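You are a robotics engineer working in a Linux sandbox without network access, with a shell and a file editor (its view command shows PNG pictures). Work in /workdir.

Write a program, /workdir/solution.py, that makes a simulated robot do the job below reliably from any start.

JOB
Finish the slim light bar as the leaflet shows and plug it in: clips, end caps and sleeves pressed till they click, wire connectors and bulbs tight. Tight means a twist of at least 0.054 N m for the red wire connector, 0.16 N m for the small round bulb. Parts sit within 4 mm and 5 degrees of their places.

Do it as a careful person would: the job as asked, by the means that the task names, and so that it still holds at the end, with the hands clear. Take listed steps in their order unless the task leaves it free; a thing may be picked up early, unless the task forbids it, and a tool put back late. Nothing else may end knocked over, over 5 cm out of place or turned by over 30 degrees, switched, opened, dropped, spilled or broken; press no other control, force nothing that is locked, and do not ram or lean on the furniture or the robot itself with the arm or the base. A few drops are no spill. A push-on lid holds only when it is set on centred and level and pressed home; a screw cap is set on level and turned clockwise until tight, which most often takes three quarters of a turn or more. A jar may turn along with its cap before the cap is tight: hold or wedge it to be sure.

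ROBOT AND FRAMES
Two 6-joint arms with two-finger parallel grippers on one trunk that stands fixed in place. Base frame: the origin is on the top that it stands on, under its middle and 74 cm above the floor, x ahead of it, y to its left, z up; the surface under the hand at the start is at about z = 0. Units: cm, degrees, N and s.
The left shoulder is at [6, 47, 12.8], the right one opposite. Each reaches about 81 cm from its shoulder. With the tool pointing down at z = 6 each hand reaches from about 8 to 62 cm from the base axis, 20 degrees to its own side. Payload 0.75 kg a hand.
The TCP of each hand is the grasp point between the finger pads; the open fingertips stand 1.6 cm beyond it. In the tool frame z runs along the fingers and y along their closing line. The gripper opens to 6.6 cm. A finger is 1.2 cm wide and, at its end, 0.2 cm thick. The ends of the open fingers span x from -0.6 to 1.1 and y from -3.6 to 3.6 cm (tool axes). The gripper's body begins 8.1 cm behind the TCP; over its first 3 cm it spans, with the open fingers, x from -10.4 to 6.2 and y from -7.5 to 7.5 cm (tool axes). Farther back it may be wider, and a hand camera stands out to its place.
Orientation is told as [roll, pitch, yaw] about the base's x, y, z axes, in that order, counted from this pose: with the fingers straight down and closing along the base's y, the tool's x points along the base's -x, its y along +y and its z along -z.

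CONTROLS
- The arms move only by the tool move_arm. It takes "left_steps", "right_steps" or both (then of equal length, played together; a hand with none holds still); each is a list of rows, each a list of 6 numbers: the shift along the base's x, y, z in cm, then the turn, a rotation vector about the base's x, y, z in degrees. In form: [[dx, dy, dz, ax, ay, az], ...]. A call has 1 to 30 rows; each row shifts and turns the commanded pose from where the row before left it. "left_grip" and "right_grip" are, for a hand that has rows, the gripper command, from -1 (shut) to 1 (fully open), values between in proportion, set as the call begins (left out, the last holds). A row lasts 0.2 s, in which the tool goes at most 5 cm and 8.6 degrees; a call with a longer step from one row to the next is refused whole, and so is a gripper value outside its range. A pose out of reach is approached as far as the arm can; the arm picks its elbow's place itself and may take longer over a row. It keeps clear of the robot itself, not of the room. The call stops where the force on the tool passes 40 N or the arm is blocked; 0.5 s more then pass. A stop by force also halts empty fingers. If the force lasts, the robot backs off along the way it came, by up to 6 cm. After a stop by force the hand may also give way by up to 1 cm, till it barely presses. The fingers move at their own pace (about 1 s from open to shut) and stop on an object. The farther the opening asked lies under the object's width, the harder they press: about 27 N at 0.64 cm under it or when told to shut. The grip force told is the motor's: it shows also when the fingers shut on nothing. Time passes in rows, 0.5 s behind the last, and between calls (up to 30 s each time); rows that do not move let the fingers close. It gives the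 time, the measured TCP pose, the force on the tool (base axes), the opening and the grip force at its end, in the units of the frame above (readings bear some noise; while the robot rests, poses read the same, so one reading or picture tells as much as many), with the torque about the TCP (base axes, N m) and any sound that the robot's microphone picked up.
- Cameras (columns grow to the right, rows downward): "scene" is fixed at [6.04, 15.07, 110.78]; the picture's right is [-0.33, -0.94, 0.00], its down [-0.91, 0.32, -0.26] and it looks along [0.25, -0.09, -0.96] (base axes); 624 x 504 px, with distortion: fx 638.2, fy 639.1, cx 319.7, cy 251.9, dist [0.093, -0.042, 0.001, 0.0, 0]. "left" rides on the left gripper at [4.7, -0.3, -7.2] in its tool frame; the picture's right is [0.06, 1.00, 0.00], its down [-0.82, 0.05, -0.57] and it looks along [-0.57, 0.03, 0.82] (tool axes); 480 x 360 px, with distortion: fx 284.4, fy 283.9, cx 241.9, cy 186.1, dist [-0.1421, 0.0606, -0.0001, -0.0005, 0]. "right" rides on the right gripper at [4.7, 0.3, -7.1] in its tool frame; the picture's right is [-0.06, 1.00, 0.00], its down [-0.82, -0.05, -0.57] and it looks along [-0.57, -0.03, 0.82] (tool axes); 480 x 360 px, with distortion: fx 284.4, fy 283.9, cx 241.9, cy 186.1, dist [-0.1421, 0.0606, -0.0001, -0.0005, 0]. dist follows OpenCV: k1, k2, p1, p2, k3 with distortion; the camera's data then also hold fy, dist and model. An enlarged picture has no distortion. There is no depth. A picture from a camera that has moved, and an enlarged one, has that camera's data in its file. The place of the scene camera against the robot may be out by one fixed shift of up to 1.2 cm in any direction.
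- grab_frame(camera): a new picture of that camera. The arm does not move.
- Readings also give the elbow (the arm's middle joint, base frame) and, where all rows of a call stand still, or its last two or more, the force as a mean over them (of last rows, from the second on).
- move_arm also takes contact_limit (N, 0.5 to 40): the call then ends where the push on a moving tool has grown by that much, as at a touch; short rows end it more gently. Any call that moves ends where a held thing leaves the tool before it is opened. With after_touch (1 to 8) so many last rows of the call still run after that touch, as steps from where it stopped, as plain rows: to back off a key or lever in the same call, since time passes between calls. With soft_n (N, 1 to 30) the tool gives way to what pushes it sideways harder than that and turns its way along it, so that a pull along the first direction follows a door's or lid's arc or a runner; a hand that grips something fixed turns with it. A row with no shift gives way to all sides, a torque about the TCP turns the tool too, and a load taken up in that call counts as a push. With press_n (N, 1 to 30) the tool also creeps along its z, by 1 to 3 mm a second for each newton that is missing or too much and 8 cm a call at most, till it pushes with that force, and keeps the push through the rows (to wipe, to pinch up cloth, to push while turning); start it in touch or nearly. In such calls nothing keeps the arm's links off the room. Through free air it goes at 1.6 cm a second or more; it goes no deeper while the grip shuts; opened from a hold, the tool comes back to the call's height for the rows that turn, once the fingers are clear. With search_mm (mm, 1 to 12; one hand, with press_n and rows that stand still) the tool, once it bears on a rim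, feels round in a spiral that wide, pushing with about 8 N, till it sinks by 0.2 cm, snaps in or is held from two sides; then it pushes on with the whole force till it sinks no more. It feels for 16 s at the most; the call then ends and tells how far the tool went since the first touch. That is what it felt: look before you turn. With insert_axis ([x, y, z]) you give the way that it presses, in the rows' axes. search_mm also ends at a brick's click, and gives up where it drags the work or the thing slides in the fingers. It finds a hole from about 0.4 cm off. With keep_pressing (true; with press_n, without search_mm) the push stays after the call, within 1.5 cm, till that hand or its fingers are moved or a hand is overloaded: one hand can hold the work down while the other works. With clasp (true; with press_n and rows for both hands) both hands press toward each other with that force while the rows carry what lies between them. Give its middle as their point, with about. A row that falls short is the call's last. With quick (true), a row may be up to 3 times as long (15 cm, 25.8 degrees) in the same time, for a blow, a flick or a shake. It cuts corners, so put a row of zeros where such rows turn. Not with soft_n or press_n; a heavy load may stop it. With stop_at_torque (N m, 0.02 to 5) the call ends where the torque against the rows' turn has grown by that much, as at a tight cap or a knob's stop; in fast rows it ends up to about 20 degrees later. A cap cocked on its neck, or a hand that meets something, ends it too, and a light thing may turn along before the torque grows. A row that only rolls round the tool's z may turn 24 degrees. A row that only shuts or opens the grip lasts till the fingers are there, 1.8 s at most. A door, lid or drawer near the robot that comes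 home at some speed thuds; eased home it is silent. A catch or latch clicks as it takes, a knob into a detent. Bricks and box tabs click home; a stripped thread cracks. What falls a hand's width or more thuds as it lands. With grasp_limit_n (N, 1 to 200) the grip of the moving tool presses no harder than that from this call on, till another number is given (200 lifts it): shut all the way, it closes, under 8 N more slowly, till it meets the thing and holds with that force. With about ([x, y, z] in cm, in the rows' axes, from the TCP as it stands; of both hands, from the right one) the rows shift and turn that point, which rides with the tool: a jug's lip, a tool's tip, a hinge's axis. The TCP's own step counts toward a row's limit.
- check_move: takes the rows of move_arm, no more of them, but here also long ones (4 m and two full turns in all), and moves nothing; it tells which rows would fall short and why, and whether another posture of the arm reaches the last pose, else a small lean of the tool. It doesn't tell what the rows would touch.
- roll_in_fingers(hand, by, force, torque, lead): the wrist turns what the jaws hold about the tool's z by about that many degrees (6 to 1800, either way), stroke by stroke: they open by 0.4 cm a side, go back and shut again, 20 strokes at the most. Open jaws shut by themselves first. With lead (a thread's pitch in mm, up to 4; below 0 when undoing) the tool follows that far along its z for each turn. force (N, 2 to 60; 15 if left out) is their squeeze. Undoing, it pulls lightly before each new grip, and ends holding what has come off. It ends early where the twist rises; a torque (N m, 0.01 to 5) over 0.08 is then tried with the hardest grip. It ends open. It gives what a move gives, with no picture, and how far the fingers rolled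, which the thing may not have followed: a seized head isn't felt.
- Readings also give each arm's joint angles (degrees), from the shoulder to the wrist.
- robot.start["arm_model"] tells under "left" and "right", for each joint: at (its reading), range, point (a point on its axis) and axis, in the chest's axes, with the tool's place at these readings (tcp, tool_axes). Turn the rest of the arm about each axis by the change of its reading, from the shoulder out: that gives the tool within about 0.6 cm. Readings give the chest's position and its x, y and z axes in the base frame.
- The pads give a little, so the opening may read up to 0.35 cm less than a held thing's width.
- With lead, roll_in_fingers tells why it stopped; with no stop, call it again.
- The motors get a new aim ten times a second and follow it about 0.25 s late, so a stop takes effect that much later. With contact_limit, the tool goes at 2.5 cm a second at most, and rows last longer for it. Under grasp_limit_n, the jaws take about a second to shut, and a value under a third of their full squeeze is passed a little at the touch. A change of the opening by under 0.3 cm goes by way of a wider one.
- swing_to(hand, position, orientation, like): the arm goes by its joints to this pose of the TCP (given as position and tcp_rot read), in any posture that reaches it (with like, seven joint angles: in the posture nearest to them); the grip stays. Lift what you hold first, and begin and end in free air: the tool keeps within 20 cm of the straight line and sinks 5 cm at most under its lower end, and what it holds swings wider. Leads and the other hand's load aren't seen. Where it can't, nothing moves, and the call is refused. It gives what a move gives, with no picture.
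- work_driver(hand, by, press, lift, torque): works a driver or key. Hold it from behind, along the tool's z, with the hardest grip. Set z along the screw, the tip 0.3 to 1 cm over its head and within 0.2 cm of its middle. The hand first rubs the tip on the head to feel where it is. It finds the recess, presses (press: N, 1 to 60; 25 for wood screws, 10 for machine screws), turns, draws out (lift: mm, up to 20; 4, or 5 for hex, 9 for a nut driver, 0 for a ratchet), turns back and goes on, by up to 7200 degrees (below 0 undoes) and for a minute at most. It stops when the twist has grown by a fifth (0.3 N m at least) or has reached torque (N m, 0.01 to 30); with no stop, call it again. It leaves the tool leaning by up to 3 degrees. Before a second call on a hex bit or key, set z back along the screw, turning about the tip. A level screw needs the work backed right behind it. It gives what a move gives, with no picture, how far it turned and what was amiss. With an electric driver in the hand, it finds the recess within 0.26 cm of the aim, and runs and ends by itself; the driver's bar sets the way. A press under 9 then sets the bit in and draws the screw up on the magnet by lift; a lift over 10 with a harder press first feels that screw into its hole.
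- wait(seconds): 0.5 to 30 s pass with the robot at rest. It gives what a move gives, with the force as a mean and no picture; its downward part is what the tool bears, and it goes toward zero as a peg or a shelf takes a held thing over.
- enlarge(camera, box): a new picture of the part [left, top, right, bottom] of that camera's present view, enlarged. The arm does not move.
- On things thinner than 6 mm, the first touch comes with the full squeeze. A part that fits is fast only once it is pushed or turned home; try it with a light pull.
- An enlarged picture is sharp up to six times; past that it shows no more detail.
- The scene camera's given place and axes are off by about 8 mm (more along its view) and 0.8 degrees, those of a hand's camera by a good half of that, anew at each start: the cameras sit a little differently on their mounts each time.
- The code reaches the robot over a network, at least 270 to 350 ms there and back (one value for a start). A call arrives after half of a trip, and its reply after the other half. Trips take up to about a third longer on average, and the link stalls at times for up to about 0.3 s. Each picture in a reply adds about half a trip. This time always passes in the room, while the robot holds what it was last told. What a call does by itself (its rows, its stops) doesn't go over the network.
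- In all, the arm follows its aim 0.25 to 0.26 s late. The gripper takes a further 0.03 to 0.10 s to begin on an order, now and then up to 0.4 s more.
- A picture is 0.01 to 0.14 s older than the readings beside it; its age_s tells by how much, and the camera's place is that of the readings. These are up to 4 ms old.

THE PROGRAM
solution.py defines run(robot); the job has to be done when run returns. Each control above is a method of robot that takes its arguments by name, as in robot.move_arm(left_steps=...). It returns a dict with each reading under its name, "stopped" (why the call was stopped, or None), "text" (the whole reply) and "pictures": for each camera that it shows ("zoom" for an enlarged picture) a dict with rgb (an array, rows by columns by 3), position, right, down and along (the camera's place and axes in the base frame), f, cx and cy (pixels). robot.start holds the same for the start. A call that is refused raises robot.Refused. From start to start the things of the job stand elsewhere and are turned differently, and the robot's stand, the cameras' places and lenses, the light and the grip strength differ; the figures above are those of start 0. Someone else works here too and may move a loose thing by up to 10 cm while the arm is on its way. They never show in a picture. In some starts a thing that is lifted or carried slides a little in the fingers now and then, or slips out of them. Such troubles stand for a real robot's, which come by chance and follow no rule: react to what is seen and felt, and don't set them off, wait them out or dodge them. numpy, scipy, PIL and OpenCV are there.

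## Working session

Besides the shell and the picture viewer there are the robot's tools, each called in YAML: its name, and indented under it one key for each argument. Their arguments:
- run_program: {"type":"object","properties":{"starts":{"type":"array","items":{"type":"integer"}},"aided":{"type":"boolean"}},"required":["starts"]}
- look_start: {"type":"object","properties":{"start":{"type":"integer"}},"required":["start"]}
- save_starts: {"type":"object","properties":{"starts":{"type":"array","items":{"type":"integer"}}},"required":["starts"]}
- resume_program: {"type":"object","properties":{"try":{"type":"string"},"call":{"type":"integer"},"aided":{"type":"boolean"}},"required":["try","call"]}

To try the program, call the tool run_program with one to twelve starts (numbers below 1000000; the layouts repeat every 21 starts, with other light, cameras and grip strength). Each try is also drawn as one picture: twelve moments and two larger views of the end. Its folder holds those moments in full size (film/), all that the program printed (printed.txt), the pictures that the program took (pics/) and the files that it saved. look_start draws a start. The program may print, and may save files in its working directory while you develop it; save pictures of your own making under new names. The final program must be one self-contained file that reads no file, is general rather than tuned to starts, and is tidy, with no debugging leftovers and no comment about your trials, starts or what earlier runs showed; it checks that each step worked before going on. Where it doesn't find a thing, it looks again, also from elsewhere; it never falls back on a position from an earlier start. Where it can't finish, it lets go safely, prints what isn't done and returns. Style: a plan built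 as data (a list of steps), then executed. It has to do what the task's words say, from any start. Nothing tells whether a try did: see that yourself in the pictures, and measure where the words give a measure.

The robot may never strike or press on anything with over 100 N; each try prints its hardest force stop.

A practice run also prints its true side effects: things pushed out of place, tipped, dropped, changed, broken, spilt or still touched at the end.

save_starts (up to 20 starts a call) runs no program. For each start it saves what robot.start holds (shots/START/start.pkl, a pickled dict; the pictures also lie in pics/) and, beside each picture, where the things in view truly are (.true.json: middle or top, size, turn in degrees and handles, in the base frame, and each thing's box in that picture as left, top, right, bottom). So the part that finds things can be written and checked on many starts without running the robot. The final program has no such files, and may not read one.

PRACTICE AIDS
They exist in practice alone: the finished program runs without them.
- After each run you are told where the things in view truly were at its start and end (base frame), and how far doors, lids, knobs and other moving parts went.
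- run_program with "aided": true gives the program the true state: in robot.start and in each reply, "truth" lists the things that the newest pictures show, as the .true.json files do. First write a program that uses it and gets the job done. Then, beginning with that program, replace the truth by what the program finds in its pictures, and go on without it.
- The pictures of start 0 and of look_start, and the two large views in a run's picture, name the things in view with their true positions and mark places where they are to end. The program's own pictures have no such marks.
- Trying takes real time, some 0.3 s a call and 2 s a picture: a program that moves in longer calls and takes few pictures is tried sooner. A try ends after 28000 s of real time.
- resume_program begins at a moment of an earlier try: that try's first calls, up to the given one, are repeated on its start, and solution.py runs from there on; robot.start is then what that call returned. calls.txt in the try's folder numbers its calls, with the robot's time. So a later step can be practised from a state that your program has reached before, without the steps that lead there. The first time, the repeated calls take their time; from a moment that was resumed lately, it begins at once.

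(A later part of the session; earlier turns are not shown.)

View /workdir/pics/a.png

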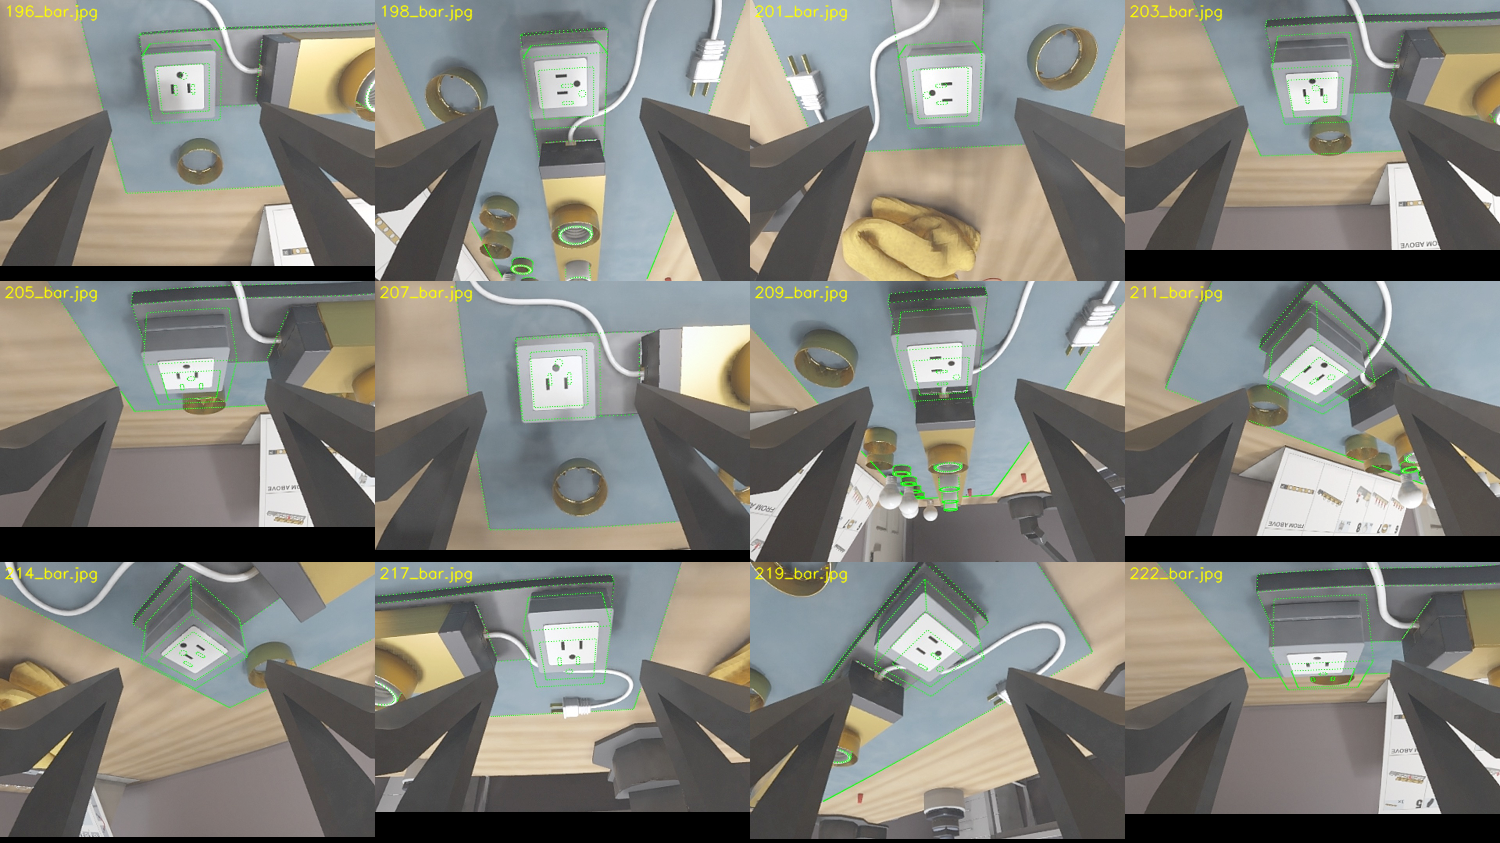

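```bash
cd /workdir/dev; wc -l *.py; cat 00_head.py 10_geom.py 20_solids.py
```

```text
    19 00_head.py
    97 10_geom.py
   144 20_solids.py
   230 30_fit.py
    60 40_models.py
    51 45_kinds.py
   284 50_arm.py
    41 55_bar.py
   189 60_table.py
   109 65_grasp.py
   218 70_job.py
    50 ba.py
    44 base0.py
    78 devrun.py
    18 ds.py
    21 dv.py
    16 e1.py
    16 e10.py
     5 e11.py
    26 e12.py
    16 e13.py
     4 e14.py
     8 e15.py
    18 e2.py
    27 e3.py
    15 e4.py
    14 e5.py
    28 e6.py
    15 e7.py
    16 e8.py
    13 e9.py
    22 kin0.py
     6 p10.py
     7 p8.py
     9 p9.py
    14 plot.py
    16 sh.py
    21 t.py
    24 t1.py
     9 t10.py
    27 t11.py
    31 t12.py
    34 t13.py
    24 t14.py
    26 t2.py
    28 t3.py
    38 t4.py
    19 t5.py
    25 t6.py
    26 t7.py
    20 t8.py
    52 t9.py
    47 tri.py
  2415 total
"""Assembles the slim light bar as its leaflet shows, and plugs it in.

Units are cm, degrees and N. Poses are 4 x 4 matrices. The hands' readings are a few degrees off, so
every fine move is measured in the hand's own camera: solid models of the bar, the fingers and the
parts are fitted to the edges in the picture.
"""
import math
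from contextlib import suppress
from dataclasses import dataclass, field
from functools import lru_cache
from itertools import product

import cv2
import numpy as np
from scipy.optimize import least_squares
from scipy.spatial import ConvexHull
from scipy.spatial.transform import Rotation

cv2.setNumThreads(1)


# ---------------------------------------------------------------- poses

X, Y, Z = np.eye(3)
DOWN = np.diag([-1.0, 1.0, -1.0])  # the tool's axes with the fingers down, closing along y


def turn(vector):
    return cv2.Rodrigues(np.radians(np.asarray(vector, float)))[0]


def turn_y(angle):
    c, s = math.cos(math.radians(angle)), math.sin(math.radians(angle))
    return np.array([[c, 0, s], [0, 1, 0], [-s, 0, c]])


def turn_z(angle):
    c, s = math.cos(math.radians(angle)), math.sin(math.radians(angle))
    return np.array([[c, -s, 0], [s, c, 0], [0, 0, 1]])


def turn_of(rotation):
    return Rotation.from_matrix(rotation[:3, :3]).as_rotvec(degrees=True)


def pose(place=(0, 0, 0), rotation=None):
    result = np.eye(4)
    result[:3, 3] = place
    if rotation is not None:
        result[:3, :3] = rotation
    return result


def inverse(frame):
    return pose(-frame[:3, :3].T @ frame[:3, 3], frame[:3, :3].T)


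def carry(frame, points):
    return np.asarray(points, float) @ frame[:3, :3].T + frame[:3, 3]


def motion(six):
    """The pose of a shift and a rotation vector."""
    return pose(six[:3], turn(six[3:]))


def six_of(frame):
    return np.r_[frame[:3, 3], turn_of(frame)]


def shifted(frame, by):
    return pose(by) @ frame


def turned(frame, vector, about=None):
    """The frame turned about base axes through a point, by default its own origin."""
    about = frame[:3, 3] if about is None else np.asarray(about, float)
    return pose(about) @ pose(rotation=turn(vector)) @ pose(-about) @ frame


def step_to(goal, start):
    """The shift and the turn, both in outer axes, that lead from one pose to another."""
    return np.r_[goal[:3, 3] - start[:3, 3], turn_of(goal[:3, :3] @ start[:3, :3].T)]


def adjoint(frame):
    """Maps a small motion told in the frame's own axes to the same motion told outside it."""
    rotation, place = frame[:3, :3], frame[:3, 3]
    lever = np.cross(place, rotation.T).T * math.pi / 180
    return np.block([[rotation, lever], [np.zeros((3, 3)), rotation]])


def length(vector):
    return float(np.linalg.norm(vector))


def unit(vectors):
    vectors = np.asarray(vectors, float)
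    return vectors / np.maximum(np.linalg.norm(vectors, axis=-1, keepdims=True), 1e-9)


def angle_between(a, b):
    return math.degrees(math.acos(np.clip(unit(a) @ unit(b), -1, 1)))


def aligning(a, b):
    """The smallest rotation vector that takes direction a to direction b."""
    return unit(np.cross(a, b)) * angle_between(a, b)


def heading(vector):
    return math.degrees(math.atan2(vector[1], vector[0]))


def wrapped(angle, period=360):
    return (angle + period / 2) % period - period / 2


# ---------------------------------------------------------------- solid models

def line_points(a, b, step):
    count = int(np.clip(length(b - a) / step, 2, 400))
    share = (np.arange(count)[:, None] + 0.5) / count
    return a + share * (b - a), np.tile(unit(b - a), (count, 1))


def circle_points(centre, u, v, radius, step):
    count = int(np.clip(2 * math.pi * radius / step, 8, 300))
    angle = np.arange(count)[:, None] * 2 * math.pi / count
    return centre + radius * (np.cos(angle) * u + np.sin(angle) * v), np.cos(angle) * v - np.sin(angle) * u


class Solid:
    """A convex body. It hides what lies behind it and shows edges, each with the weight given."""

    def __init__(self, corners, weight=1.0):
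        self.corners = np.asarray(corners, float)
        self.weight = weight
        self.hull = ConvexHull(self.corners)
        self.planes = np.unique(self.hull.equations.round(6), axis=0)
        self.centre = self.corners.mean(0)
        self.radius = np.linalg.norm(self.corners - self.centre, axis=1).max()
        sides = {tuple(sorted(pair)) for face in self.hull.simplices for pair in zip(face, np.roll(face, 1))}
        self.skin = np.vstack([self.corners] + [line_points(*self.corners[list(pair)], 0.6)[0] for pair in sides
                                                if len(self.corners) <= 12])

    def hides(self, points, eye, margin=-0.015):
        rays = eye - points
        near = np.linalg.norm(np.cross(self.centre - points, unit(rays)), axis=1) < self.radius + max(margin, 0)
        depth = points[near] @ self.planes[:, :3].T + self.planes[:, 3] - margin
        rate = rays[near] @ self.planes[:, :3].T
        share = -depth / np.where(np.abs(rate) < 1e-9, 1e-9, rate)
        enter = np.where(rate < 0, share, 0).max(1, initial=0)
        leave = np.where(rate >= 0, share, 1).min(1, initial=1)
        near[near] = enter < leave
        return near

    def edges(self, eye, step):
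        """Yields points, tangents and whether they lie on the body's outline as seen from the eye."""
        faces = self.hull.equations
        front = faces[:, :3] @ eye + faces[:, 3] > 0
        for i, neighbours in enumerate(self.hull.neighbors):
            for k, j in enumerate(neighbours):
                if j > i and (front[i] or front[j]) and faces[i, :3] @ faces[j, :3] < 0.95:
                    a, b = self.corners[np.delete(self.hull.simplices[i], k)]
                    yield *line_points(a, b, step), front[i] != front[j]


def box(x, y, z, weight=1.0):
    return Solid(list(product(x, y, z)), weight)


class Round(Solid):
    """A cylinder or cone that stands along z."""

    def __init__(self, x, y, z, radius, top_radius=None, weight=1.0, rims=(True, True)):
        self.ends = np.array([[x, y, z[0]], [x, y, z[1]]], float)
        self.radii = (radius, top_radius or radius)
        self.rims = rims
        ring = np.array([turn(Z * a)[:, 0] for a in range(0, 360, 15)])
        super().__init__(np.vstack([e + r * ring for e, r in zip(self.ends, self.radii)]), weight)

    def edges(self, eye, step):
        height = self.ends[1, 2] - self.ends[0, 2]
        slope = (self.radii[0] - self.radii[1]) / height
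        offset = eye - self.ends[0]
        limit = self.radii[0] - slope * offset[2]
        for end, radius, shown, side in zip(self.ends, self.radii, self.rims, (-1, 1)):
            if shown:
                points, tangents = circle_points(end, X, Y, radius, step)
                wall = unit(points - end) @ offset > limit
                face = side * (eye - end)[2] > 0
                yield points[wall != face], tangents[wall != face], True
                yield points[wall & face], tangents[wall & face], False
        if abs(limit) < length(offset[:2]):
            spread = math.degrees(math.acos(limit / length(offset[:2])))
            for side in (-spread, spread):
                out = turn(Z * (heading(offset) + side))[:, 0]
                yield *line_points(self.ends[0] + self.radii[0] * out, self.ends[1] + self.radii[1] * out, step), True


class Tube(Round):
    """A thin ring: one can look into it from either end."""

    def hides(self, points, eye, margin=-0.015):
        rays, end = eye - points, self.ends[int(eye[2] > self.centre[2])]
        through = points + rays * ((end[2] - points[:, 2]) / np.where(rays[:, 2] == 0, 1e-9, rays[:, 2]))[:, None]
        return super().hides(points, eye, margin) & (np.linalg.norm(through - end, axis=1) > self.radii[0] - 0.1)


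class Ball(Solid):
    def __init__(self, centre, radius, weight=1.0):
        grid = [turn(Z * a) @ turn(Y * b)[:, 2] for a in range(0, 360, 30) for b in range(0, 181, 30)]
        super().__init__(np.asarray(centre) + radius * np.array(grid), weight)
        self.centre, self.radius = np.asarray(centre, float), radius

    def edges(self, eye, step):
        way = unit(eye - self.centre)
        sine = self.radius / length(eye - self.centre)
        u = unit(np.cross(way, (0.3, 0.8, 0.1)))
        yield *circle_points(self.centre + way * self.radius * sine, u, np.cross(way, u),
                             self.radius * math.sqrt(1 - sine ** 2), step), True


class Mark:
    """A line on a surface, such as the rim of a hole: a level circle, or a chain of corners."""

    def __init__(self, corners, radius=None, weight=1.0):
        self.corners, self.radius, self.weight = np.array(corners, float), radius, weight
        self.centre, self.skin = self.corners.mean(0), np.zeros((0, 3))

    def hides(self, points, eye, margin=0):
        return np.zeros(len(points), bool)

    def edges(self, eye, step):
        if self.radius:
            yield *circle_points(self.centre, X, Y, self.radius, step), False
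        for a, b in zip(self.corners, self.corners[1:]):
            yield *line_points(a, b, step), False


def rectangle(x, y, z, weight=1.0):
    return Mark([(x[i], y[j], z) for i, j in ((0, 0), (0, 1), (1, 1), (1, 0), (0, 0))], weight=weight)


def placed(solids, frame=None):
    """A model: a list of solids, each with the pose of the frame that it is told in."""
    return [(solid, np.eye(4) if frame is None else frame) for solid in solids]


def moved(model, frame):
    return [(solid, frame @ own) for solid, own in model]


def hidden(model, points, eye, margin=-0.015):
    result = np.zeros(len(points), bool)
    for solid, frame in model:
        back = inverse(frame)
        result |= solid.hides(carry(back, points), carry(back, eye), margin)
    return result
```

```bash
cd /workdir/dev; cat 30_fit.py 40_models.py
```

```text
# ---------------------------------------------------------------- pictures and edge fitting

class Picture:
    """A camera picture. Points are told in the camera's axes: right, down, along."""

    def __init__(self, data):
        self.rgb = np.asarray(data["rgb"], np.float32)
        self.size = np.array(self.rgb.shape[1::-1])
        self.focus = np.array([data["f"], data.get("fy", data["f"])])
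        self.centre = np.array([data["cx"], data["cy"]]) - 0.5
        self.dist = np.array(data.get("dist", np.zeros(5)), float)
        axes = np.column_stack([data["right"], data["down"], data["along"]])
        self.told = pose(data["position"], Rotation.from_matrix(axes).as_matrix())
        self.smooth = cv2.GaussianBlur(self.rgb, (0, 0), 0.7)
        self.screens = []  # a model of what stands before this camera: fingers, a held part
        self.camera = self.told  # its pose in the frame that it is used in
        self.tints = None  # the chroma of the table's wood and of the board, as this camera sees them
        self.fields = {}

    def project(self, points):
        x, y = np.moveaxis(points[..., :2] / np.maximum(points[..., 2:], 0.5), -1, 0)
        k1, k2, p1, p2, k3 = self.dist
        r2 = np.minimum(x * x + y * y, 2.0)
        gain = 1 + r2 * (k1 + r2 * (k2 + r2 * k3))
        bent = np.stack([x * gain + 2 * p1 * x * y + p2 * (r2 + 2 * x * x),
                         y * gain + 2 * p2 * x * y + p1 * (r2 + 2 * y * y)], -1)
        return bent * self.focus + self.centre

    def rays(self, pixels):
        flat = (np.asarray(pixels, float).reshape(-1, 1, 2) - self.centre) / self.focus
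        flat = cv2.undistortPoints(flat, np.eye(3), self.dist).reshape(-1, 2)
        return np.c_[flat, np.ones(len(flat))]

    def shows(self, points, border=3):
        pixels = self.project(points)
        return (points[..., 2] > 1) & np.all((pixels > border) & (pixels < self.size - 1 - border), -1)

    def covered(self, model, in_camera, margin=0):
        """The pixels that the solids of a model cover."""
        mask = np.zeros(self.size[::-1], np.uint8)
        for solid, frame in model:
            points = carry(in_camera @ frame, solid.skin)
            points = points[(points[:, 2] > 0.5) & (np.linalg.norm(points[:, :2], axis=1) < 1.41 * points[:, 2])]
            if len(points):
                cv2.fillConvexPoly(mask, cv2.convexHull(self.project(points).round().astype(np.int32)), 1)
        return cv2.dilate(mask, np.ones((2 * margin + 1,) * 2)) > 0

    def clear(self):
        """1 where nothing stands right before the camera."""
        if self.fields.get("screens") is not self.screens:
            self.fields.update(screens=self.screens, clear=1 - np.float32(self.covered(self.screens, np.eye(4), 5)))
        return self.fields["clear"]

    def sees(self, point, others=()):
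        own = carry(inverse(self.camera), [point])
        return bool(self.shows(own, 8)[0] and not hidden(self.screens, own, np.zeros(3), 0.1)[0]
                    and not hidden(others, np.array([point]), self.camera[:3, 3])[0])

    def chroma(self):
        level = np.log(self.smooth + 4)
        return level[..., [0, 2]] - level[..., [1]]

    def colour(self, name):
        """How surely each pixel has this colour, judged against those of the bare wood and board."""
        if name not in self.fields:
            wood, board = self.tints
            red, blue = np.moveaxis((self.chroma() - wood) * 0.4 / length(board - wood), -1, 0)
            yellow = np.minimum(-0.72 * red - 0.69 * blue - 0.05, 0.2 - red) / 0.04
            measure = {"red": np.minimum(red - 0.2, blue + 0.4 * red + 0.05) / 0.08,
                       "yellow": yellow,
                       "brass": np.maximum(yellow, (self.smooth[..., 1] - 244) / 6),
                       "bare": (0.09 - np.minimum(np.hypot(red, blue), np.hypot(red + 0.28, blue - 0.29))) / 0.04,
                       "grey": (0.085 - np.hypot(red + 0.135, blue - 0.205)) / 0.04}[name]
            self.fields[name] = np.clip(measure + 0.5, 0, 1).astype(np.float32)
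        return self.fields[name]

    def directions(self, blur):
        """Edge directions as doubled angles, so that texture cancels out when they are blurred."""
        if 0 not in self.fields:
            gx, gy = (cv2.Sobel(self.smooth, cv2.CV_32F, *d) / 8 for d in ((1, 0), (0, 1)))
            level = cv2.GaussianBlur(self.rgb.mean(2), (0, 0), 2) + 25
            power = (gx * gx + gy * gy).sum(2) + (0.045 * level) ** 2
            self.fields[0] = np.dstack([(gx * gx - gy * gy).sum(2), 2 * (gx * gy).sum(2)]) / power[..., None]
        if blur not in self.fields:
            self.fields[blur] = cv2.GaussianBlur(self.fields[0], (0, 0), blur) * math.hypot(1, blur / 1.5)
        return self.fields[blur]


def sampled(image, pixels):
    return cv2.remap(image, pixels.astype(np.float32), None, cv2.INTER_LINEAR, borderMode=cv2.BORDER_REPLICATE)


class Outline:
    """The edges of a model that one picture shows, as points with tangents in the model's frame."""

    def __init__(self, picture, model, in_camera, others=(), spacing=4, border=3):
        self.picture = picture
        eye = inverse(in_camera)[:3, 3]
        rows = [np.zeros((0, 12))]
        for solid, frame in model:
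            if solid.weight > 0:
                own_eye = carry(inverse(frame), eye)
                reach = np.clip(length(own_eye - solid.centre), 4, abs(own_eye[2]) + 10)
                for points, tangents, outer in solid.edges(own_eye, spacing * reach / picture.focus[0]):
                    points = carry(frame, points)
                    rows.append(np.c_[points, tangents @ frame[:3, :3].T, points - carry(frame, solid.centre),
                                      np.tile([outer, solid.weight, len(rows)], (len(points), 1))])
        rows = np.vstack(rows)
        rows = rows[picture.shows(carry(in_camera, rows[:, :3]), border)]
        rows = rows[~hidden(picture.screens, carry(in_camera, rows[:, :3]), np.zeros(3), 0.05)]
        rows = rows[~hidden(model, rows[:, :3], eye)]
        rows = rows[~hidden(others, rows[:, :3], eye)]
        self.points, self.tangents, self.outward = rows[:, :3], rows[:, 3:6], rows[:, 6:9]
        self.outer = rows[:, 9] > 0
        self.edge = rows[:, 11].astype(int)
        self.weights = rows[:, 10] / np.sqrt(1 + np.bincount(self.edge)[self.edge] / 25)

    def linearised(self, in_camera, basis):
        """Pixels, outward edge normals, and how the pixels move with each column of the basis."""
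        def at(points):
            return self.picture.project(carry(in_camera, points))
        pixels = at(self.points)
        normals = unit(at(self.points + 0.01 * self.tangents) - pixels) @ np.array([[0, 1], [-1, 0]])
        normals *= np.where(((at(self.points + 0.01 * unit(self.outward)) - pixels) * normals).sum(1) < 0, -1, 1)[:, None]
        rates = [(at(self.points + 1e-3 * (b[:3] + np.cross(np.radians(b[3:]), self.points))) - pixels) * 1e3
                 for b in basis.T]
        return pixels, normals, np.stack(rates, -1)

    def nearest_edges(self, pixels, normals, reach, colour=None):
        """For each point, the distance along its normal to the likeliest edge, and that edge's strength."""
        steps = np.arange(-2.5 * reach - 2, 2.5 * reach + 2.1, 0.5)
        line = pixels[:, None] + steps[None, :, None] * normals[:, None]
        side = normals[:, None, ::-1] * (1.2, -1.2)
        profile = sum(sampled(self.picture.smooth, line + k * side) for k in (-1, 0, 1)) / 3
        slope = np.linalg.norm(profile[:, 2:] - profile[:, :-2], axis=2)
        before, here, after = slope[:, :-2], slope[:, 1:-1], slope[:, 2:]
        place = steps[2:-2] + 0.25 * (after - before) / np.maximum(2 * here - before - after, 1e-3)
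        strength = here ** 2 / (here ** 2 + (0.045 * (profile[:, 2:-2].mean(2) + 25)) ** 2)
        strength *= (here >= before) & (here > after)
        if colour is not None:
            mask = self.picture.colour(colour)
            inside, outside = (sampled(mask, line[:, 2:-2] + k * normals[:, None]) for k in (-2.5, 2.5))
            strength *= np.where(self.outer[:, None], 0.15 + 0.85 * inside * (1 - 0.7 * outside), 0.3 + 0.7 * inside)
        best = (strength * np.exp(-0.5 * np.minimum(np.abs(place / reach), 9) ** 2)).argmax(1)
        rows = np.arange(len(pixels))
        return np.clip(place[rows, best], steps[0], steps[-1]), strength[rows, best]


@dataclass
class Fit:
    frame: np.ndarray  # the model's pose
    quality: float  # the share of its edges that were found
    support: float  # the same as a weighted count
    information: np.ndarray  # what the edges tell of a small motion in the model's frame
    strain: float = 0.0  # how far it lies from the guess, in standard deviations


def refine(sights, model, guess, basis, start, reaches, others=(), colour=None):
    """Pulls the model onto the nearest edges. The pose is guess @ motion(basis @ x), x about 1 in size."""
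    x = np.array(start, float)
    for index, reach in enumerate(reaches):
        frame = guess @ motion(basis @ x)
        if index % 3 == 0:
            around = moved(others, inverse(frame))
            outlines = [Outline(picture, model, inverse(camera) @ frame, around) for picture, camera in sights]
        parts = []
        for outline, (_, camera) in zip(outlines, sights):
            if len(outline.points):
                pixels, normals, rates = outline.linearised(inverse(camera) @ frame, np.eye(6))
                offsets, strengths = outline.nearest_edges(pixels, normals, reach, colour)
                parts.append(np.c_[np.einsum("ni,nik->nk", normals, rates), offsets, strengths, outline.weights])
        if not parts:
            return Fit(guess, 0, 0, np.zeros((6, 6)))
        parts = np.vstack(parts)
        slopes, offsets, strengths, weights = parts[:, :6], parts[:, 6], parts[:, 7], parts[:, 8]
        rates, step = slopes @ basis, np.zeros(len(x))
        for _ in range(4):
            trust = 0.5 * weights * strengths / (1 + ((offsets - rates @ step) / (0.8 * reach)) ** 2) ** 2
            normal = rates.T @ (rates * trust[:, None]) + np.eye(len(x))
            step = np.linalg.solve(normal, rates.T @ (trust * offsets) - x)
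        x += step
    support = float(weights @ (strengths * np.exp(-0.5 * (offsets - rates @ step) ** 2)))
    return Fit(guess @ motion(basis @ x), support / weights.sum(), support, slopes.T @ (slopes * trust[:, None]),
               length(x))


def search(sights, model, guess, basis, others=(), count=3):
    """Tries many poses against blurred edges, ever finer, and gives the best few that differ."""
    random = np.random.default_rng(0)
    views = []
    for picture, camera in sights:
        outline = Outline(picture, model, inverse(camera) @ guess, moved(others, inverse(guess)), border=-10)
        if len(outline.points):
            pick = random.choice(len(outline.points), 250, p=outline.weights / outline.weights.sum())
            pixels, normals, rates = (a[pick] for a in outline.linearised(inverse(camera) @ guess, basis))
            doubled = np.c_[normals[:, 0] ** 2 - normals[:, 1] ** 2, 2 * normals.prod(1)]
            views.append((picture, pixels, rates, doubled))
    if not views:
        return []
    rates = np.vstack([view[2].reshape(-1, basis.shape[1]) for view in views])
    power, axes = np.linalg.eigh(rates.T @ rates / len(rates))
    spread = np.sqrt(np.maximum(power, 1e-9))  # pixels for each unit of x, along these axes
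    xs = random.normal(size=(4000, len(power))) * 1.2
    blur = float(np.clip(round(spread.max() / 4), 2, 6))
    while True:
        score = -0.002 * (xs ** 2).sum(1)
        for picture, pixels, rates, doubled in views:
            spots = pixels + (xs @ rates.reshape(-1, len(power)).T).reshape(len(xs), -1, 2)
            score += np.einsum("hnk,nk->h", sampled(picture.directions(blur), spots), doubled) / len(pixels)
        best = []
        for x in xs[np.argsort(-score)[:300]]:
            if len(best) < 25 and all(length((x - b) @ axes * spread) > 0.7 * blur for b in best):
                best.append(x)
        if blur < 1.5:
            return best[:count]
        noise = random.normal(size=(len(best), 1500 // len(best), len(power))) * np.minimum(0.6 * blur / spread, 0.6)
        noise[:, 0] = 0
        xs = (np.array(best)[:, None] + noise @ axes.T).reshape(-1, len(power))
        blur = round(blur * 0.7, 1)


def fit_model(sights, model, guess, basis, others=(), colour=None, count=3):
    """Finds the model near the guess. Each sight is a picture with its camera's pose."""
    starts = [np.zeros(basis.shape[1])] + (search(sights, model, guess, basis, others, count) if count else [])
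    fits = [refine(sights, model, guess, basis, x, (3, 2.5, 2, 1.5, 1.2, 1), others, colour) for x in starts]
    best = max(fits, key=lambda fit: fit.quality - 0.002 * fit.strain ** 2)
    x = np.linalg.lstsq(basis, six_of(inverse(guess) @ best.frame), rcond=None)[0]
    return refine(sights, model, guess, basis, x, (1.5, 1, 1), others, colour)


# ---------------------------------------------------------------- the kit and the fingers

# The bar's frame lies on the table under the channel's middle; y runs along it, away from the outlet.
BOARD_TOP, PLINTH_TOP, PLATE_TOP, SEAT_TOP, SOCKET_TOP, OUTLET_TOP = 0.92, 2.09, 2.33, 2.77, 7.9, 6.24
SOCKETS = (17.25, 5.75, -5.75, -17.25)
SEATS = (0.0, -21.21)
WIRES = (11.5, -11.5)
ENDS = (24.15, -24.15)
OUTLET = -31.46
RINGS = (2.2, 10.5, 18.8, 27.1)


def span(middle, half):
    return middle - half, middle + half


BOARD = [box((-14.49, 15.4), (-39.88, 35.9), (0, BOARD_TOP)),
         *(Round(9.99, y, (BOARD_TOP, 2.29), 1.89) for y in RINGS),
         *(Mark([(9.99, y, 2.29)], 1.36) for y in RINGS)]
FRAME = [box(span(0, 3.38), (-34.9, 26.18), (BOARD_TOP, PLINTH_TOP)),
         box(span(0, 2.64), span(OUTLET, 2.64), (PLINTH_TOP, 6.16)),
         rectangle(span(0, 1.785), span(OUTLET, 1.785), OUTLET_TOP, 2),
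         Mark([(-1.01, OUTLET, OUTLET_TOP)], 0.24, 2),
         *(rectangle(span(0, 0.36), span(OUTLET + y, 0.11), OUTLET_TOP, 2) for y in (-0.63, 0.63)),
         *(Round(0, y, (PLATE_TOP, SOCKET_TOP), 1.685, weight=2) for y in SOCKETS),
         *(Mark([(0, y, SOCKET_TOP)], 1.48, 2) for y in SOCKETS)]
CHANNEL = [rectangle(span(0, 2.53), span(0, 24.98), PLATE_TOP, 0.5),
           *(box(span(x, 0.05), span(0, 23.05), (PLATE_TOP, 3.05), 0) for x in (-2.53, 2.53)),
           *(Round(x, y, (PLATE_TOP, 3.32), 0.295) for x in (-1.7, 1.7) for y in ENDS),
           *(box(span(x, 0.125), span(y, 1.03), (PLATE_TOP, SEAT_TOP)) for x in (-1.362, 1.362) for y in SEATS),
           *(box(span(x, 0.36), span(y + d, 0.133), (PLATE_TOP, SEAT_TOP))
             for x in (-0.875, 0.875) for y in SEATS for d in (-0.896, 0.896))]

# A finger in the tool's frame, with the gripper shut.
FINGER = np.array([(0.84, 0, 1.55), (0.84, 0.15, 1.55), (-0.15, 0, 1.55), (-0.15, 0.15, 1.55),
                   (1.95, 0.56, -4.1), (1.95, 2.71, -4.1), (-2.2, 0.56, -4.1), (-2.2, 2.71, -4.1)])
FINGERS = {side: Solid(FINGER * (1, side, 1)) for side in (-1, 1)}
KNUCKLES = {side: box((-3, 2.75), (0.56 * side, 3.6 * side), (-6.5, -4.1), 0) for side in (-1, 1)}


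def fingers(gap):
    return [(part[side], pose((0, side * gap / 2, 0))) for side in (-1, 1) for part in (FINGERS, KNUCKLES)]


def finger_outline(gap):
    """The fingers' edges that stand against the background in the hand's camera."""
    lines = [FINGER[[1, 5]], FINGER[[0, 2, 6]]]
    return placed([Mark((line + (0, gap / 2, 0)) * (1, side, 1)) for line in lines for side in (-1, 1)])


BODY = np.vstack([solid.skin for solid in (box((-3.6, 3.6), (-7.5, 7.5), (-11.1, -8.1)),
                                           box((-10.4, 6.2), (-3.2, 3.2), (-13, -8.1)),
                                           box((-4, 4), (-4, 4), (-23, -11)))])


@lru_cache(maxsize=50)
def hand_points(gap):
    return np.vstack([BODY] + [carry(frame, solid.skin) for solid, frame in fingers(gap)])
```

```bash
cd /workdir/dev; cat 45_kinds.py 50_arm.py
```

```text
@dataclass(eq=False)
class Kind:
    """A kind of part. Its frame lies in the middle of its foot, with z up when it is fitted."""
    name: str
    count: int
    solids: list
    colour: str
    turns: int  # how many of its turns about z look alike; 0 if it is round
    rests: list  # the turns in which it may lie on the table, the usual one first
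    grips: list  # (heading of the tool's x, height of the touch, width there, the touch's z in the tool's frame)

    def __post_init__(self):
        self.model = placed(self.solids)
        self.points = np.vstack([solid.skin for solid in self.solids])
        bodies = [solid for solid in self.solids if isinstance(solid, Solid)]
        self.middle = np.average([body.centre for body in bodies], 0, [body.hull.volume for body in bodies]) * Z
        self.radius = np.linalg.norm(self.points - self.middle, axis=1).max()

    def resting(self, x, y, ground, yaw=0, rest=0):
        rotation = turn_z(yaw) @ turn(self.rests[rest])
        lowest = ((self.points - self.middle) @ rotation[2]).min()
        return pose((x, y, ground - lowest), rotation) @ pose(-self.middle)


UPRIGHT, FLAT, ON_END, HEAD_DOWN = (0, 0, 0), (90, 0, 0), (0, 90, 0), (180, 0, 0)
CLIP = Kind("clip", 2, [box(span(0, 1.19), span(0, 0.69), (0.63, 1.9)),
                        *(box((0.41 * side, 1.16 * side), span(0, 0.66), (0, 0.63)) for side in (-1, 1))],
            "yellow", 2, [UPRIGHT, FLAT, ON_END], [(90, 1.35, 2.4, 0.95), (0, 1.35, 1.4, 0.95)])
CONNECTOR = Kind("connector", 2, [Round(0, 0, (0, 0.8), 0.67, 0.66, rims=(True, False)),
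                                  Round(0, 0, (0.8, 2.4), 0.66, 0.425, rims=(False, True))],
                 "red", 0, [UPRIGHT, (95, 0, 0)], [(0, 0.9, 1.3, 0.9)])
CAP = Kind("end cap", 2, [box(span(0, 2.89), span(0, 0.79), (1.5, 3.6)), box(span(0, 0.5), span(0, 0.79), (0.73, 1.5)),
                          *(box((0.5 * side, 2.89 * side), span(0, 0.79), (0, 1.5)) for side in (-1, 1))],
           "grey", 2, [UPRIGHT, FLAT], [(0, 2.4, 1.6, 0.3), (90, 2.4, 5.8, 0.3)])
COVER = Kind("cover", 1, [box(span(0, 2.9), span(0, 23.19), (0, 3.6)), *(Mark([(0, y, 3.601)], 1.88, 2) for y in SOCKETS)],
             "brass", 2, [UPRIGHT], [(90, 2.3, 5.8, 0.3)])
SLEEVE = Kind("sleeve", 4, [Tube(0, 0, (0, 2.19), 2.475)], "yellow", 0, [UPRIGHT], [(0, 1.3, 4.95, 0.7)])
BULB = Kind("bulb", 4, [Ball((0, 0, 5.31), 2.58), Round(0, 0, (0.24, 2.14), 1.255, rims=(True, False)),
                        Round(0, 0, (2.14, 3.4), 1.21, 1.74), Round(0, 0, (0, 0.24), 0.5, weight=0)],
            "grey", 0, [UPRIGHT, (78, 0, 0)], [(0, 5.31, 5.16, 0.3)])
PLUG = Kind("plug", 1, [box(span(0, 0.75), span(0, 1.21), (1.6, 1.78)), box(span(0, 0.64), span(0, 1.12), (1.78, 3.38)),
                        box(span(0, 0.54), span(0, 0.8), (3.38, 4.92)),
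                        *(box(span(0, 0.29), span(y, 0.07), (0, 1.6)) for y in (-0.637, 0.637))],
            "grey", 2, [ON_END], [(0, 2.65, 2.24, 1.0)])
KINDS = (COVER, BULB, SLEEVE, PLUG, CAP, CLIP, CONNECTOR)  # the big ones hide the small ones, so they are sought first

# The leaflet leans back from its lower edge, on a stand.
LEAFLET = placed([Solid([(x + d, y, z) for d in (0, 0.1) for y in (-21, 21) for x, z in ((0, 0.1), (14.7, 25.8))])])
LEAFLET_ROOM = [box((x, 26), span(0, 21.2), (0, min(1.76 * (x + 1.5), 26)), 0) for x in np.arange(0, 15, 1.5)]


# ---------------------------------------------------------------- an arm: kinematics, calibration, moves

class Trouble(Exception):
    """A step did not go as planned."""


class Linkage:
    """Joints: swivel, shoulder, elbow, forearm roll, wrist pitch, wrist roll."""
    LOWER = np.array([-170, -95, 17, -165, 8, -168])
    UPPER = np.array([170, 67, 170, 165, 123, 168])
    CRANK = 11.31  # the upper arm's line leads the shoulder's angle by this much

    def __init__(self, model, chest):
        points = np.array(model["point"], float) + chest
        self.shoulder = points[1]
        self.upper, self.fore = length(points[3] - points[1]), length(points[5] - points[3])
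        self.hand = length(np.add(model["tcp"], chest) - points[5])

    def chain(self, q):
        """Elbow, wrist and the tool's pose."""
        swivel = turn_z(q[0])
        elbow = self.shoulder + swivel @ turn_y(q[1] + self.CRANK)[:, 2] * self.upper
        forearm = swivel @ turn_y(q[1] + q[2])
        wrist = elbow + forearm[:, 2] * self.fore
        axes = forearm @ turn_z(q[3]) @ turn_y(q[4]) @ turn_z(q[5])
        return elbow, wrist, pose(wrist + axes[:, 2] * self.hand, axes)

    def tool(self, q):
        return self.chain(q)[2]

    def joints(self, tool):
        """The elbow-up posture; a pose out of reach gives the straight arm."""
        way = tool[:3, 3] - self.hand * tool[:3, 2] - self.shoulder
        cosine = (way @ way - self.upper ** 2 - self.fore ** 2) / (2 * self.upper * self.fore)
        bend = math.acos(np.clip(cosine, -1, 1))
        lean = math.atan2(length(way[:2]), way[2]) - math.atan2(self.fore * math.sin(bend),
                                                                 self.upper + self.fore * math.cos(bend))
        m = (turn_z(heading(way)) @ turn_y(math.degrees(lean + bend))).T @ tool[:3, :3]
        return np.array([heading(way), math.degrees(lean) - self.CRANK, math.degrees(bend) + self.CRANK,
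                         heading(m[:, 2]), angle_between(m[:, 2], Z), heading((-m[2, 0], m[2, 1]))])

    def slopes(self, q):
        tool = self.tool(q)
        return np.column_stack([step_to(self.tool(q + step), tool) * 1e3 for step in np.eye(6) * 1e-3])

    def allows(self, q, spare=0):
        return bool(np.all(q > self.LOWER + spare) and np.all(q < self.UPPER - spare))


def read_pose(reply, side):
    axes = Rotation.from_euler("xyz", reply[side + "_tcp_rot"], degrees=True).as_matrix() @ DOWN
    return pose(reply[side + "_position"], axes)


class Calibration:
    """Where the hand truly is in the bar's frame, learnt from pictures of the bar and the fingers.

    The unknowns are the joints' offsets, the camera's mount, the base's pose and the sag of two joints.
    """
    SPREAD = np.r_[0.6, 0.6, 0.7, 2, 2, 2, 0.45, 0.45, 0.45, 0.4, 0.4, 0.4, 2, 2, 0.2, 0.25, 0.25, 1, 0.3, 0.3]
    local = np.eye(4)  # what the last picture added to that; it holds near where that was taken

    def __init__(self, linkage, mount, base):
        self.linkage, self.told_mount, self.rough_base = linkage, mount, base
        self.x = np.zeros(len(self.SPREAD))
        self.covariance = np.diag(self.SPREAD ** 2)
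        self.records = []

    def offsets(self, q, x):
        sag = np.sin(np.radians([q[1] + q[2], q[1] + q[2] + q[4]]))
        return x[:6] + (0, 0, x[18] * sag[0], 0, x[19] * sag[1], 0)

    def base(self, x=None):
        return self.local @ self.rough_base @ motion((self.x if x is None else x)[12:18])

    def mount(self, x=None):
        return self.told_mount @ motion((self.x if x is None else x)[6:12])

    def tool(self, q, x=None):
        x = self.x if x is None else x
        return self.base(x) @ self.linkage.tool(q + self.offsets(q, x))

    def camera(self, q, x=None):
        """The camera's pose at these joint readings; with none, its pose in the tool's frame."""
        return self.mount(x) if q is None else self.tool(q, x) @ self.mount(x)

    def joints(self, tool):
        q = self.linkage.joints(inverse(self.base()) @ tool)
        return q - self.offsets(q - self.x[:6], self.x)

    def slopes(self, q):
        back = inverse(self.camera(q))
        return np.column_stack([six_of(back @ self.camera(q, self.x + step)) * 1e3
                                for step in np.eye(len(self.x)) * 1e-3])

    def doubt(self, q, floor=(0.05, 0.15)):
        """A basis for what the camera's pose may be off by, as a motion of the bar's frame."""
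        slopes = self.slopes(q)
        spread = slopes @ self.covariance @ slopes.T + np.diag(np.repeat(floor, 3) ** 2)
        return adjoint(self.camera(q)) @ np.linalg.cholesky(spread)

    def learn(self, q, fit):
        """Takes in a fit that was made from the camera pose which this calibration gave."""
        camera = inverse(fit.frame) @ self.camera(q)
        information = adjoint(camera).T @ fit.information @ adjoint(camera)
        floor = np.diag(np.repeat((0.015, 0.05), 3) ** 2)
        self.local = np.eye(4)
        spread = 2 * np.linalg.inv(information + 1e-4 * np.eye(6)) + floor
        self.records.append([q, camera, np.linalg.inv(np.linalg.cholesky(spread)), None])
        for _ in range(3):
            normal, pull = np.diag(self.SPREAD ** -2.0), -self.x / self.SPREAD ** 2
            for record in self.records:
                q, camera, scale, slopes = record
                if slopes is None or len(self.records) < 8:
                    slopes = record[3] = scale @ self.slopes(q)
                miss = scale @ six_of(inverse(self.camera(q)) @ camera)
                trust = 1 / (1 + miss @ miss / 20)
                normal, pull = normal + trust * slopes.T @ slopes, pull + trust * slopes.T @ miss
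            self.covariance = np.linalg.inv(normal)
            self.x = self.x + self.covariance @ pull

    def anchor(self, q, fit):
        """Learns from a fit of the bar, and goes wholly by it from now on."""
        camera = inverse(fit.frame) @ self.camera(q)
        self.learn(q, fit)
        self.local = camera @ inverse(self.camera(q))


class Arm:
    """Moves one arm by its joints.

    The joints are soft and rub, so each comes to rest short of its command. That is fed forward, and
    what is still missed corrects the estimate of the commanded pose, which the robot does not tell.
    """
    OPEN = 6.6
    GIVE = np.array([0.3, 0.43, 0.21, 2.0, 1.2, 2.0])  # degrees that each joint yields to 1 N m
    FRICTION = 5  # N of a push that the joints' friction takes
    LEARNING = np.array([0.6, 0.6, 0.6, 0.4, 0.4, 0.4])

    def __init__(self, robot, side):
        self.robot, self.side = robot, side
        self.sign = 1 if side == "left" else -1
        self.linkage = Linkage(robot.start["arm_model"][side], np.array(robot.start["chest position"]))
        self.told_mount = inverse(read_pose(robot.start, side)) @ Picture(robot.start["pictures"][side]).told
        self.calibration = None
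        self.tints = None
        self.part, self.hold = None, None  # what the fingers hold, and its pose in the tool's frame
        self.clicked = False
        self.take(robot.start)
        self.find_aim()

    def take(self, reply):
        self.q = self.linkage.joints(read_pose(reply, self.side))
        self.gap = reply[self.side + "_finger_gap"]
        self.force = np.array(reply.get(self.side + "_mean force", reply[self.side + "_force"]))
        self.clicked |= bool(reply.get("heard"))
        self.reply = reply
        return reply

    @property
    def tool(self):
        return self.calibration.tool(self.q)

    @property
    def held(self):
        return self.tool @ self.hold

    def joints(self, tool):
        return self.calibration.joints(tool)

    def sag(self, q):
        """How far the joints' commands lie from their readings to bear the arm's weight."""
        angles = np.radians([q[1] + Linkage.CRANK, q[1] + q[2], q[3], q[4]])
        (upper, fore, roll, pitch), (_, fore_up, roll_up, pitch_up) = np.sin(angles), np.cos(angles)
        return np.array([0, -1.1 * upper - 0.68 * fore, -0.34 * fore, 2 * fore * roll * pitch,
                         -fore_up * pitch - fore * roll_up * pitch_up, 0])

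    def play(self, q):
        """How far friction keeps each joint behind its command."""
        return np.array([0.13, 0.76 + 0.63 * math.sin(math.radians(q[1] + Linkage.CRANK)), 0.39, 0.1, 0.17, 0.22])

    def strain(self, q, force, at=0):
        """How far the joints yield when the hand pushes with this force, so far back from the TCP."""
        slopes = self.linkage.slopes(q)
        lever = slopes[:3] + np.cross(np.radians(slopes[3:].T), -at * self.linkage.tool(q)[:3, 2]).T
        return self.GIVE * np.degrees(force @ lever) / 100

    def find_aim(self):
        """Reckons the commanded pose from the motors' load."""
        self.aim = self.linkage.tool(self.q + self.sag(self.q) + self.strain(self.q, -self.force, self.linkage.hand))

    def send(self, rows, gap=None, **options):
        if gap is not None:
            options[self.side + "_grip"] = float(np.clip(2 * gap / self.OPEN - 1, -1, 1))
        self.take(self.robot.move_arm(**{self.side + "_steps": np.array(rows, float).tolist()}, **options))
        if self.reply["stopped"]:
            self.find_aim()
            raise Trouble("the arm was stopped: " + self.reply["stopped"])

    def command(self, aims, **options):
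        """Sends these joint commands, one to a row where they lie near enough."""
        rows = []
        for q in aims:
            aim = self.linkage.tool(q)
            row = step_to(aim, self.aim)
            count = math.ceil(max(length(row[:3]) / 4.9, length(row[3:]) / 8.5, 1))
            rows += [row / count] * count
            self.aim = aim
        for first in range(0, len(rows), 30):
            self.send(rows[first:first + 30], **options)

    def leading(self, path):
        """The joint commands for a path of joint readings, after one that takes up the play."""
        aims, run = [], np.zeros(6)
        for before, q in zip([self.q, *path], path):
            run = np.where((q - before) * run >= 0, run + q - before, q - before)
            lead = self.sag(q) + np.clip(run / 0.03, -1, 1) * self.play(q)
            aims += [q + lead] if aims else [before + lead, q + lead]
        return aims

    def follow(self, path, **options):
        """Goes through these joint readings. At the end the joints are unloaded, so that they do not creep on."""
        aims, end = self.leading(path), path[-1]
        self.command(aims + aims[-1:] * 2 + [end + self.sag(end)], **options)
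        miss = step_to(self.linkage.tool(end + self.LEARNING * np.clip(self.q - end, -1, 1)), self.linkage.tool(end))
        self.aim = turned(shifted(self.aim, miss[:3]), miss[3:])
        LOG("   follow", step_to(self.tool, self.calibration.tool(end)) if self.calibration else "", self.force)

    def push(self, tool, force, rub=0):
        """Sinks to a pose and pushes down there with a force, rubbing in circles that wide; then lets up."""
        end = self.joints(tool)
        aims = self.leading(self.line(tool, 0.25))
        pushing = end + self.sag(end) + self.strain(end, -(force + self.FRICTION) * Z)
        aims += list(np.linspace(aims[-1], pushing, 2 + int(force / 4))[1:]) + [pushing] * 2
        for angle in np.arange(0, 720, 45) if rub else ():
            aside = turn_z(angle)[:, 0] * min(angle / 360, 1)
            aims.append(pushing + self.joints(shifted(tool, rub * aside)) - end + self.strain(end, 0.4 * force * aside))
        with suppress(Trouble):  # friction counts toward the force limit, so a firm push may end in a stop
            self.command(aims + [end + self.sag(end)])

    def roll(self, tool, end, force=0, **options):
        """Turns the wrist to this reading with the hand at this pose, pushing down with a force."""
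        q = self.joints(tool)
        q = q + self.sag(q) + self.strain(q, -force * Z)
        angles = np.linspace(self.q[5], end, math.ceil(abs(end - self.q[5]) / 8.4) + 1)
        self.command([np.r_[q[:5], angle] for angle in angles], **options)

    def twist(self):
        """The mean torque against a clockwise turn."""
        self.take(self.robot.wait(seconds=2))
        return -np.array(self.reply[self.side + "_ft_torque"]) @ self.linkage.tool(self.q)[:3, 2]

    def line(self, tool, step=1.5, start=None):
        """Joint readings along a straight line, from the present pose unless another is given."""
        start = self.tool if start is None else start
        way = step_to(tool, start)
        count = math.ceil(max(length(way[:3]) / step, length(way[3:]) / 8, 1))
        return [self.joints(turned(shifted(start, way[:3] * k / count), way[3:] * k / count))
                for k in range(1, count + 1)]

    def grip(self, gap, **options):
        self.send([np.zeros(6)], gap, **options)

    def look(self, box=None):
        """A picture from the hand's camera."""
        if box is None:
            picture = Picture(self.robot.grab_frame(camera=self.side)["pictures"][self.side])
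        else:
            picture = Picture(self.robot.enlarge(camera=self.side, box=[int(v) for v in box])["pictures"]["zoom"])
        picture.q, picture.tints = self.q, self.tints
        if self.calibration:
            picture.camera = self.calibration.camera(self.q)
            picture.screens = moved(fingers(self.gap) + self.load(), inverse(self.calibration.mount()))
        return picture

    def load(self):
        """A model of what the fingers hold, in the tool's frame."""
        return moved(self.part.kind.model, self.hold) if self.part else []

    def points(self):
        points = hand_points(round(self.gap, 1))
        return np.vstack([points, carry(self.hold, self.part.kind.points)]) if self.part else points
```

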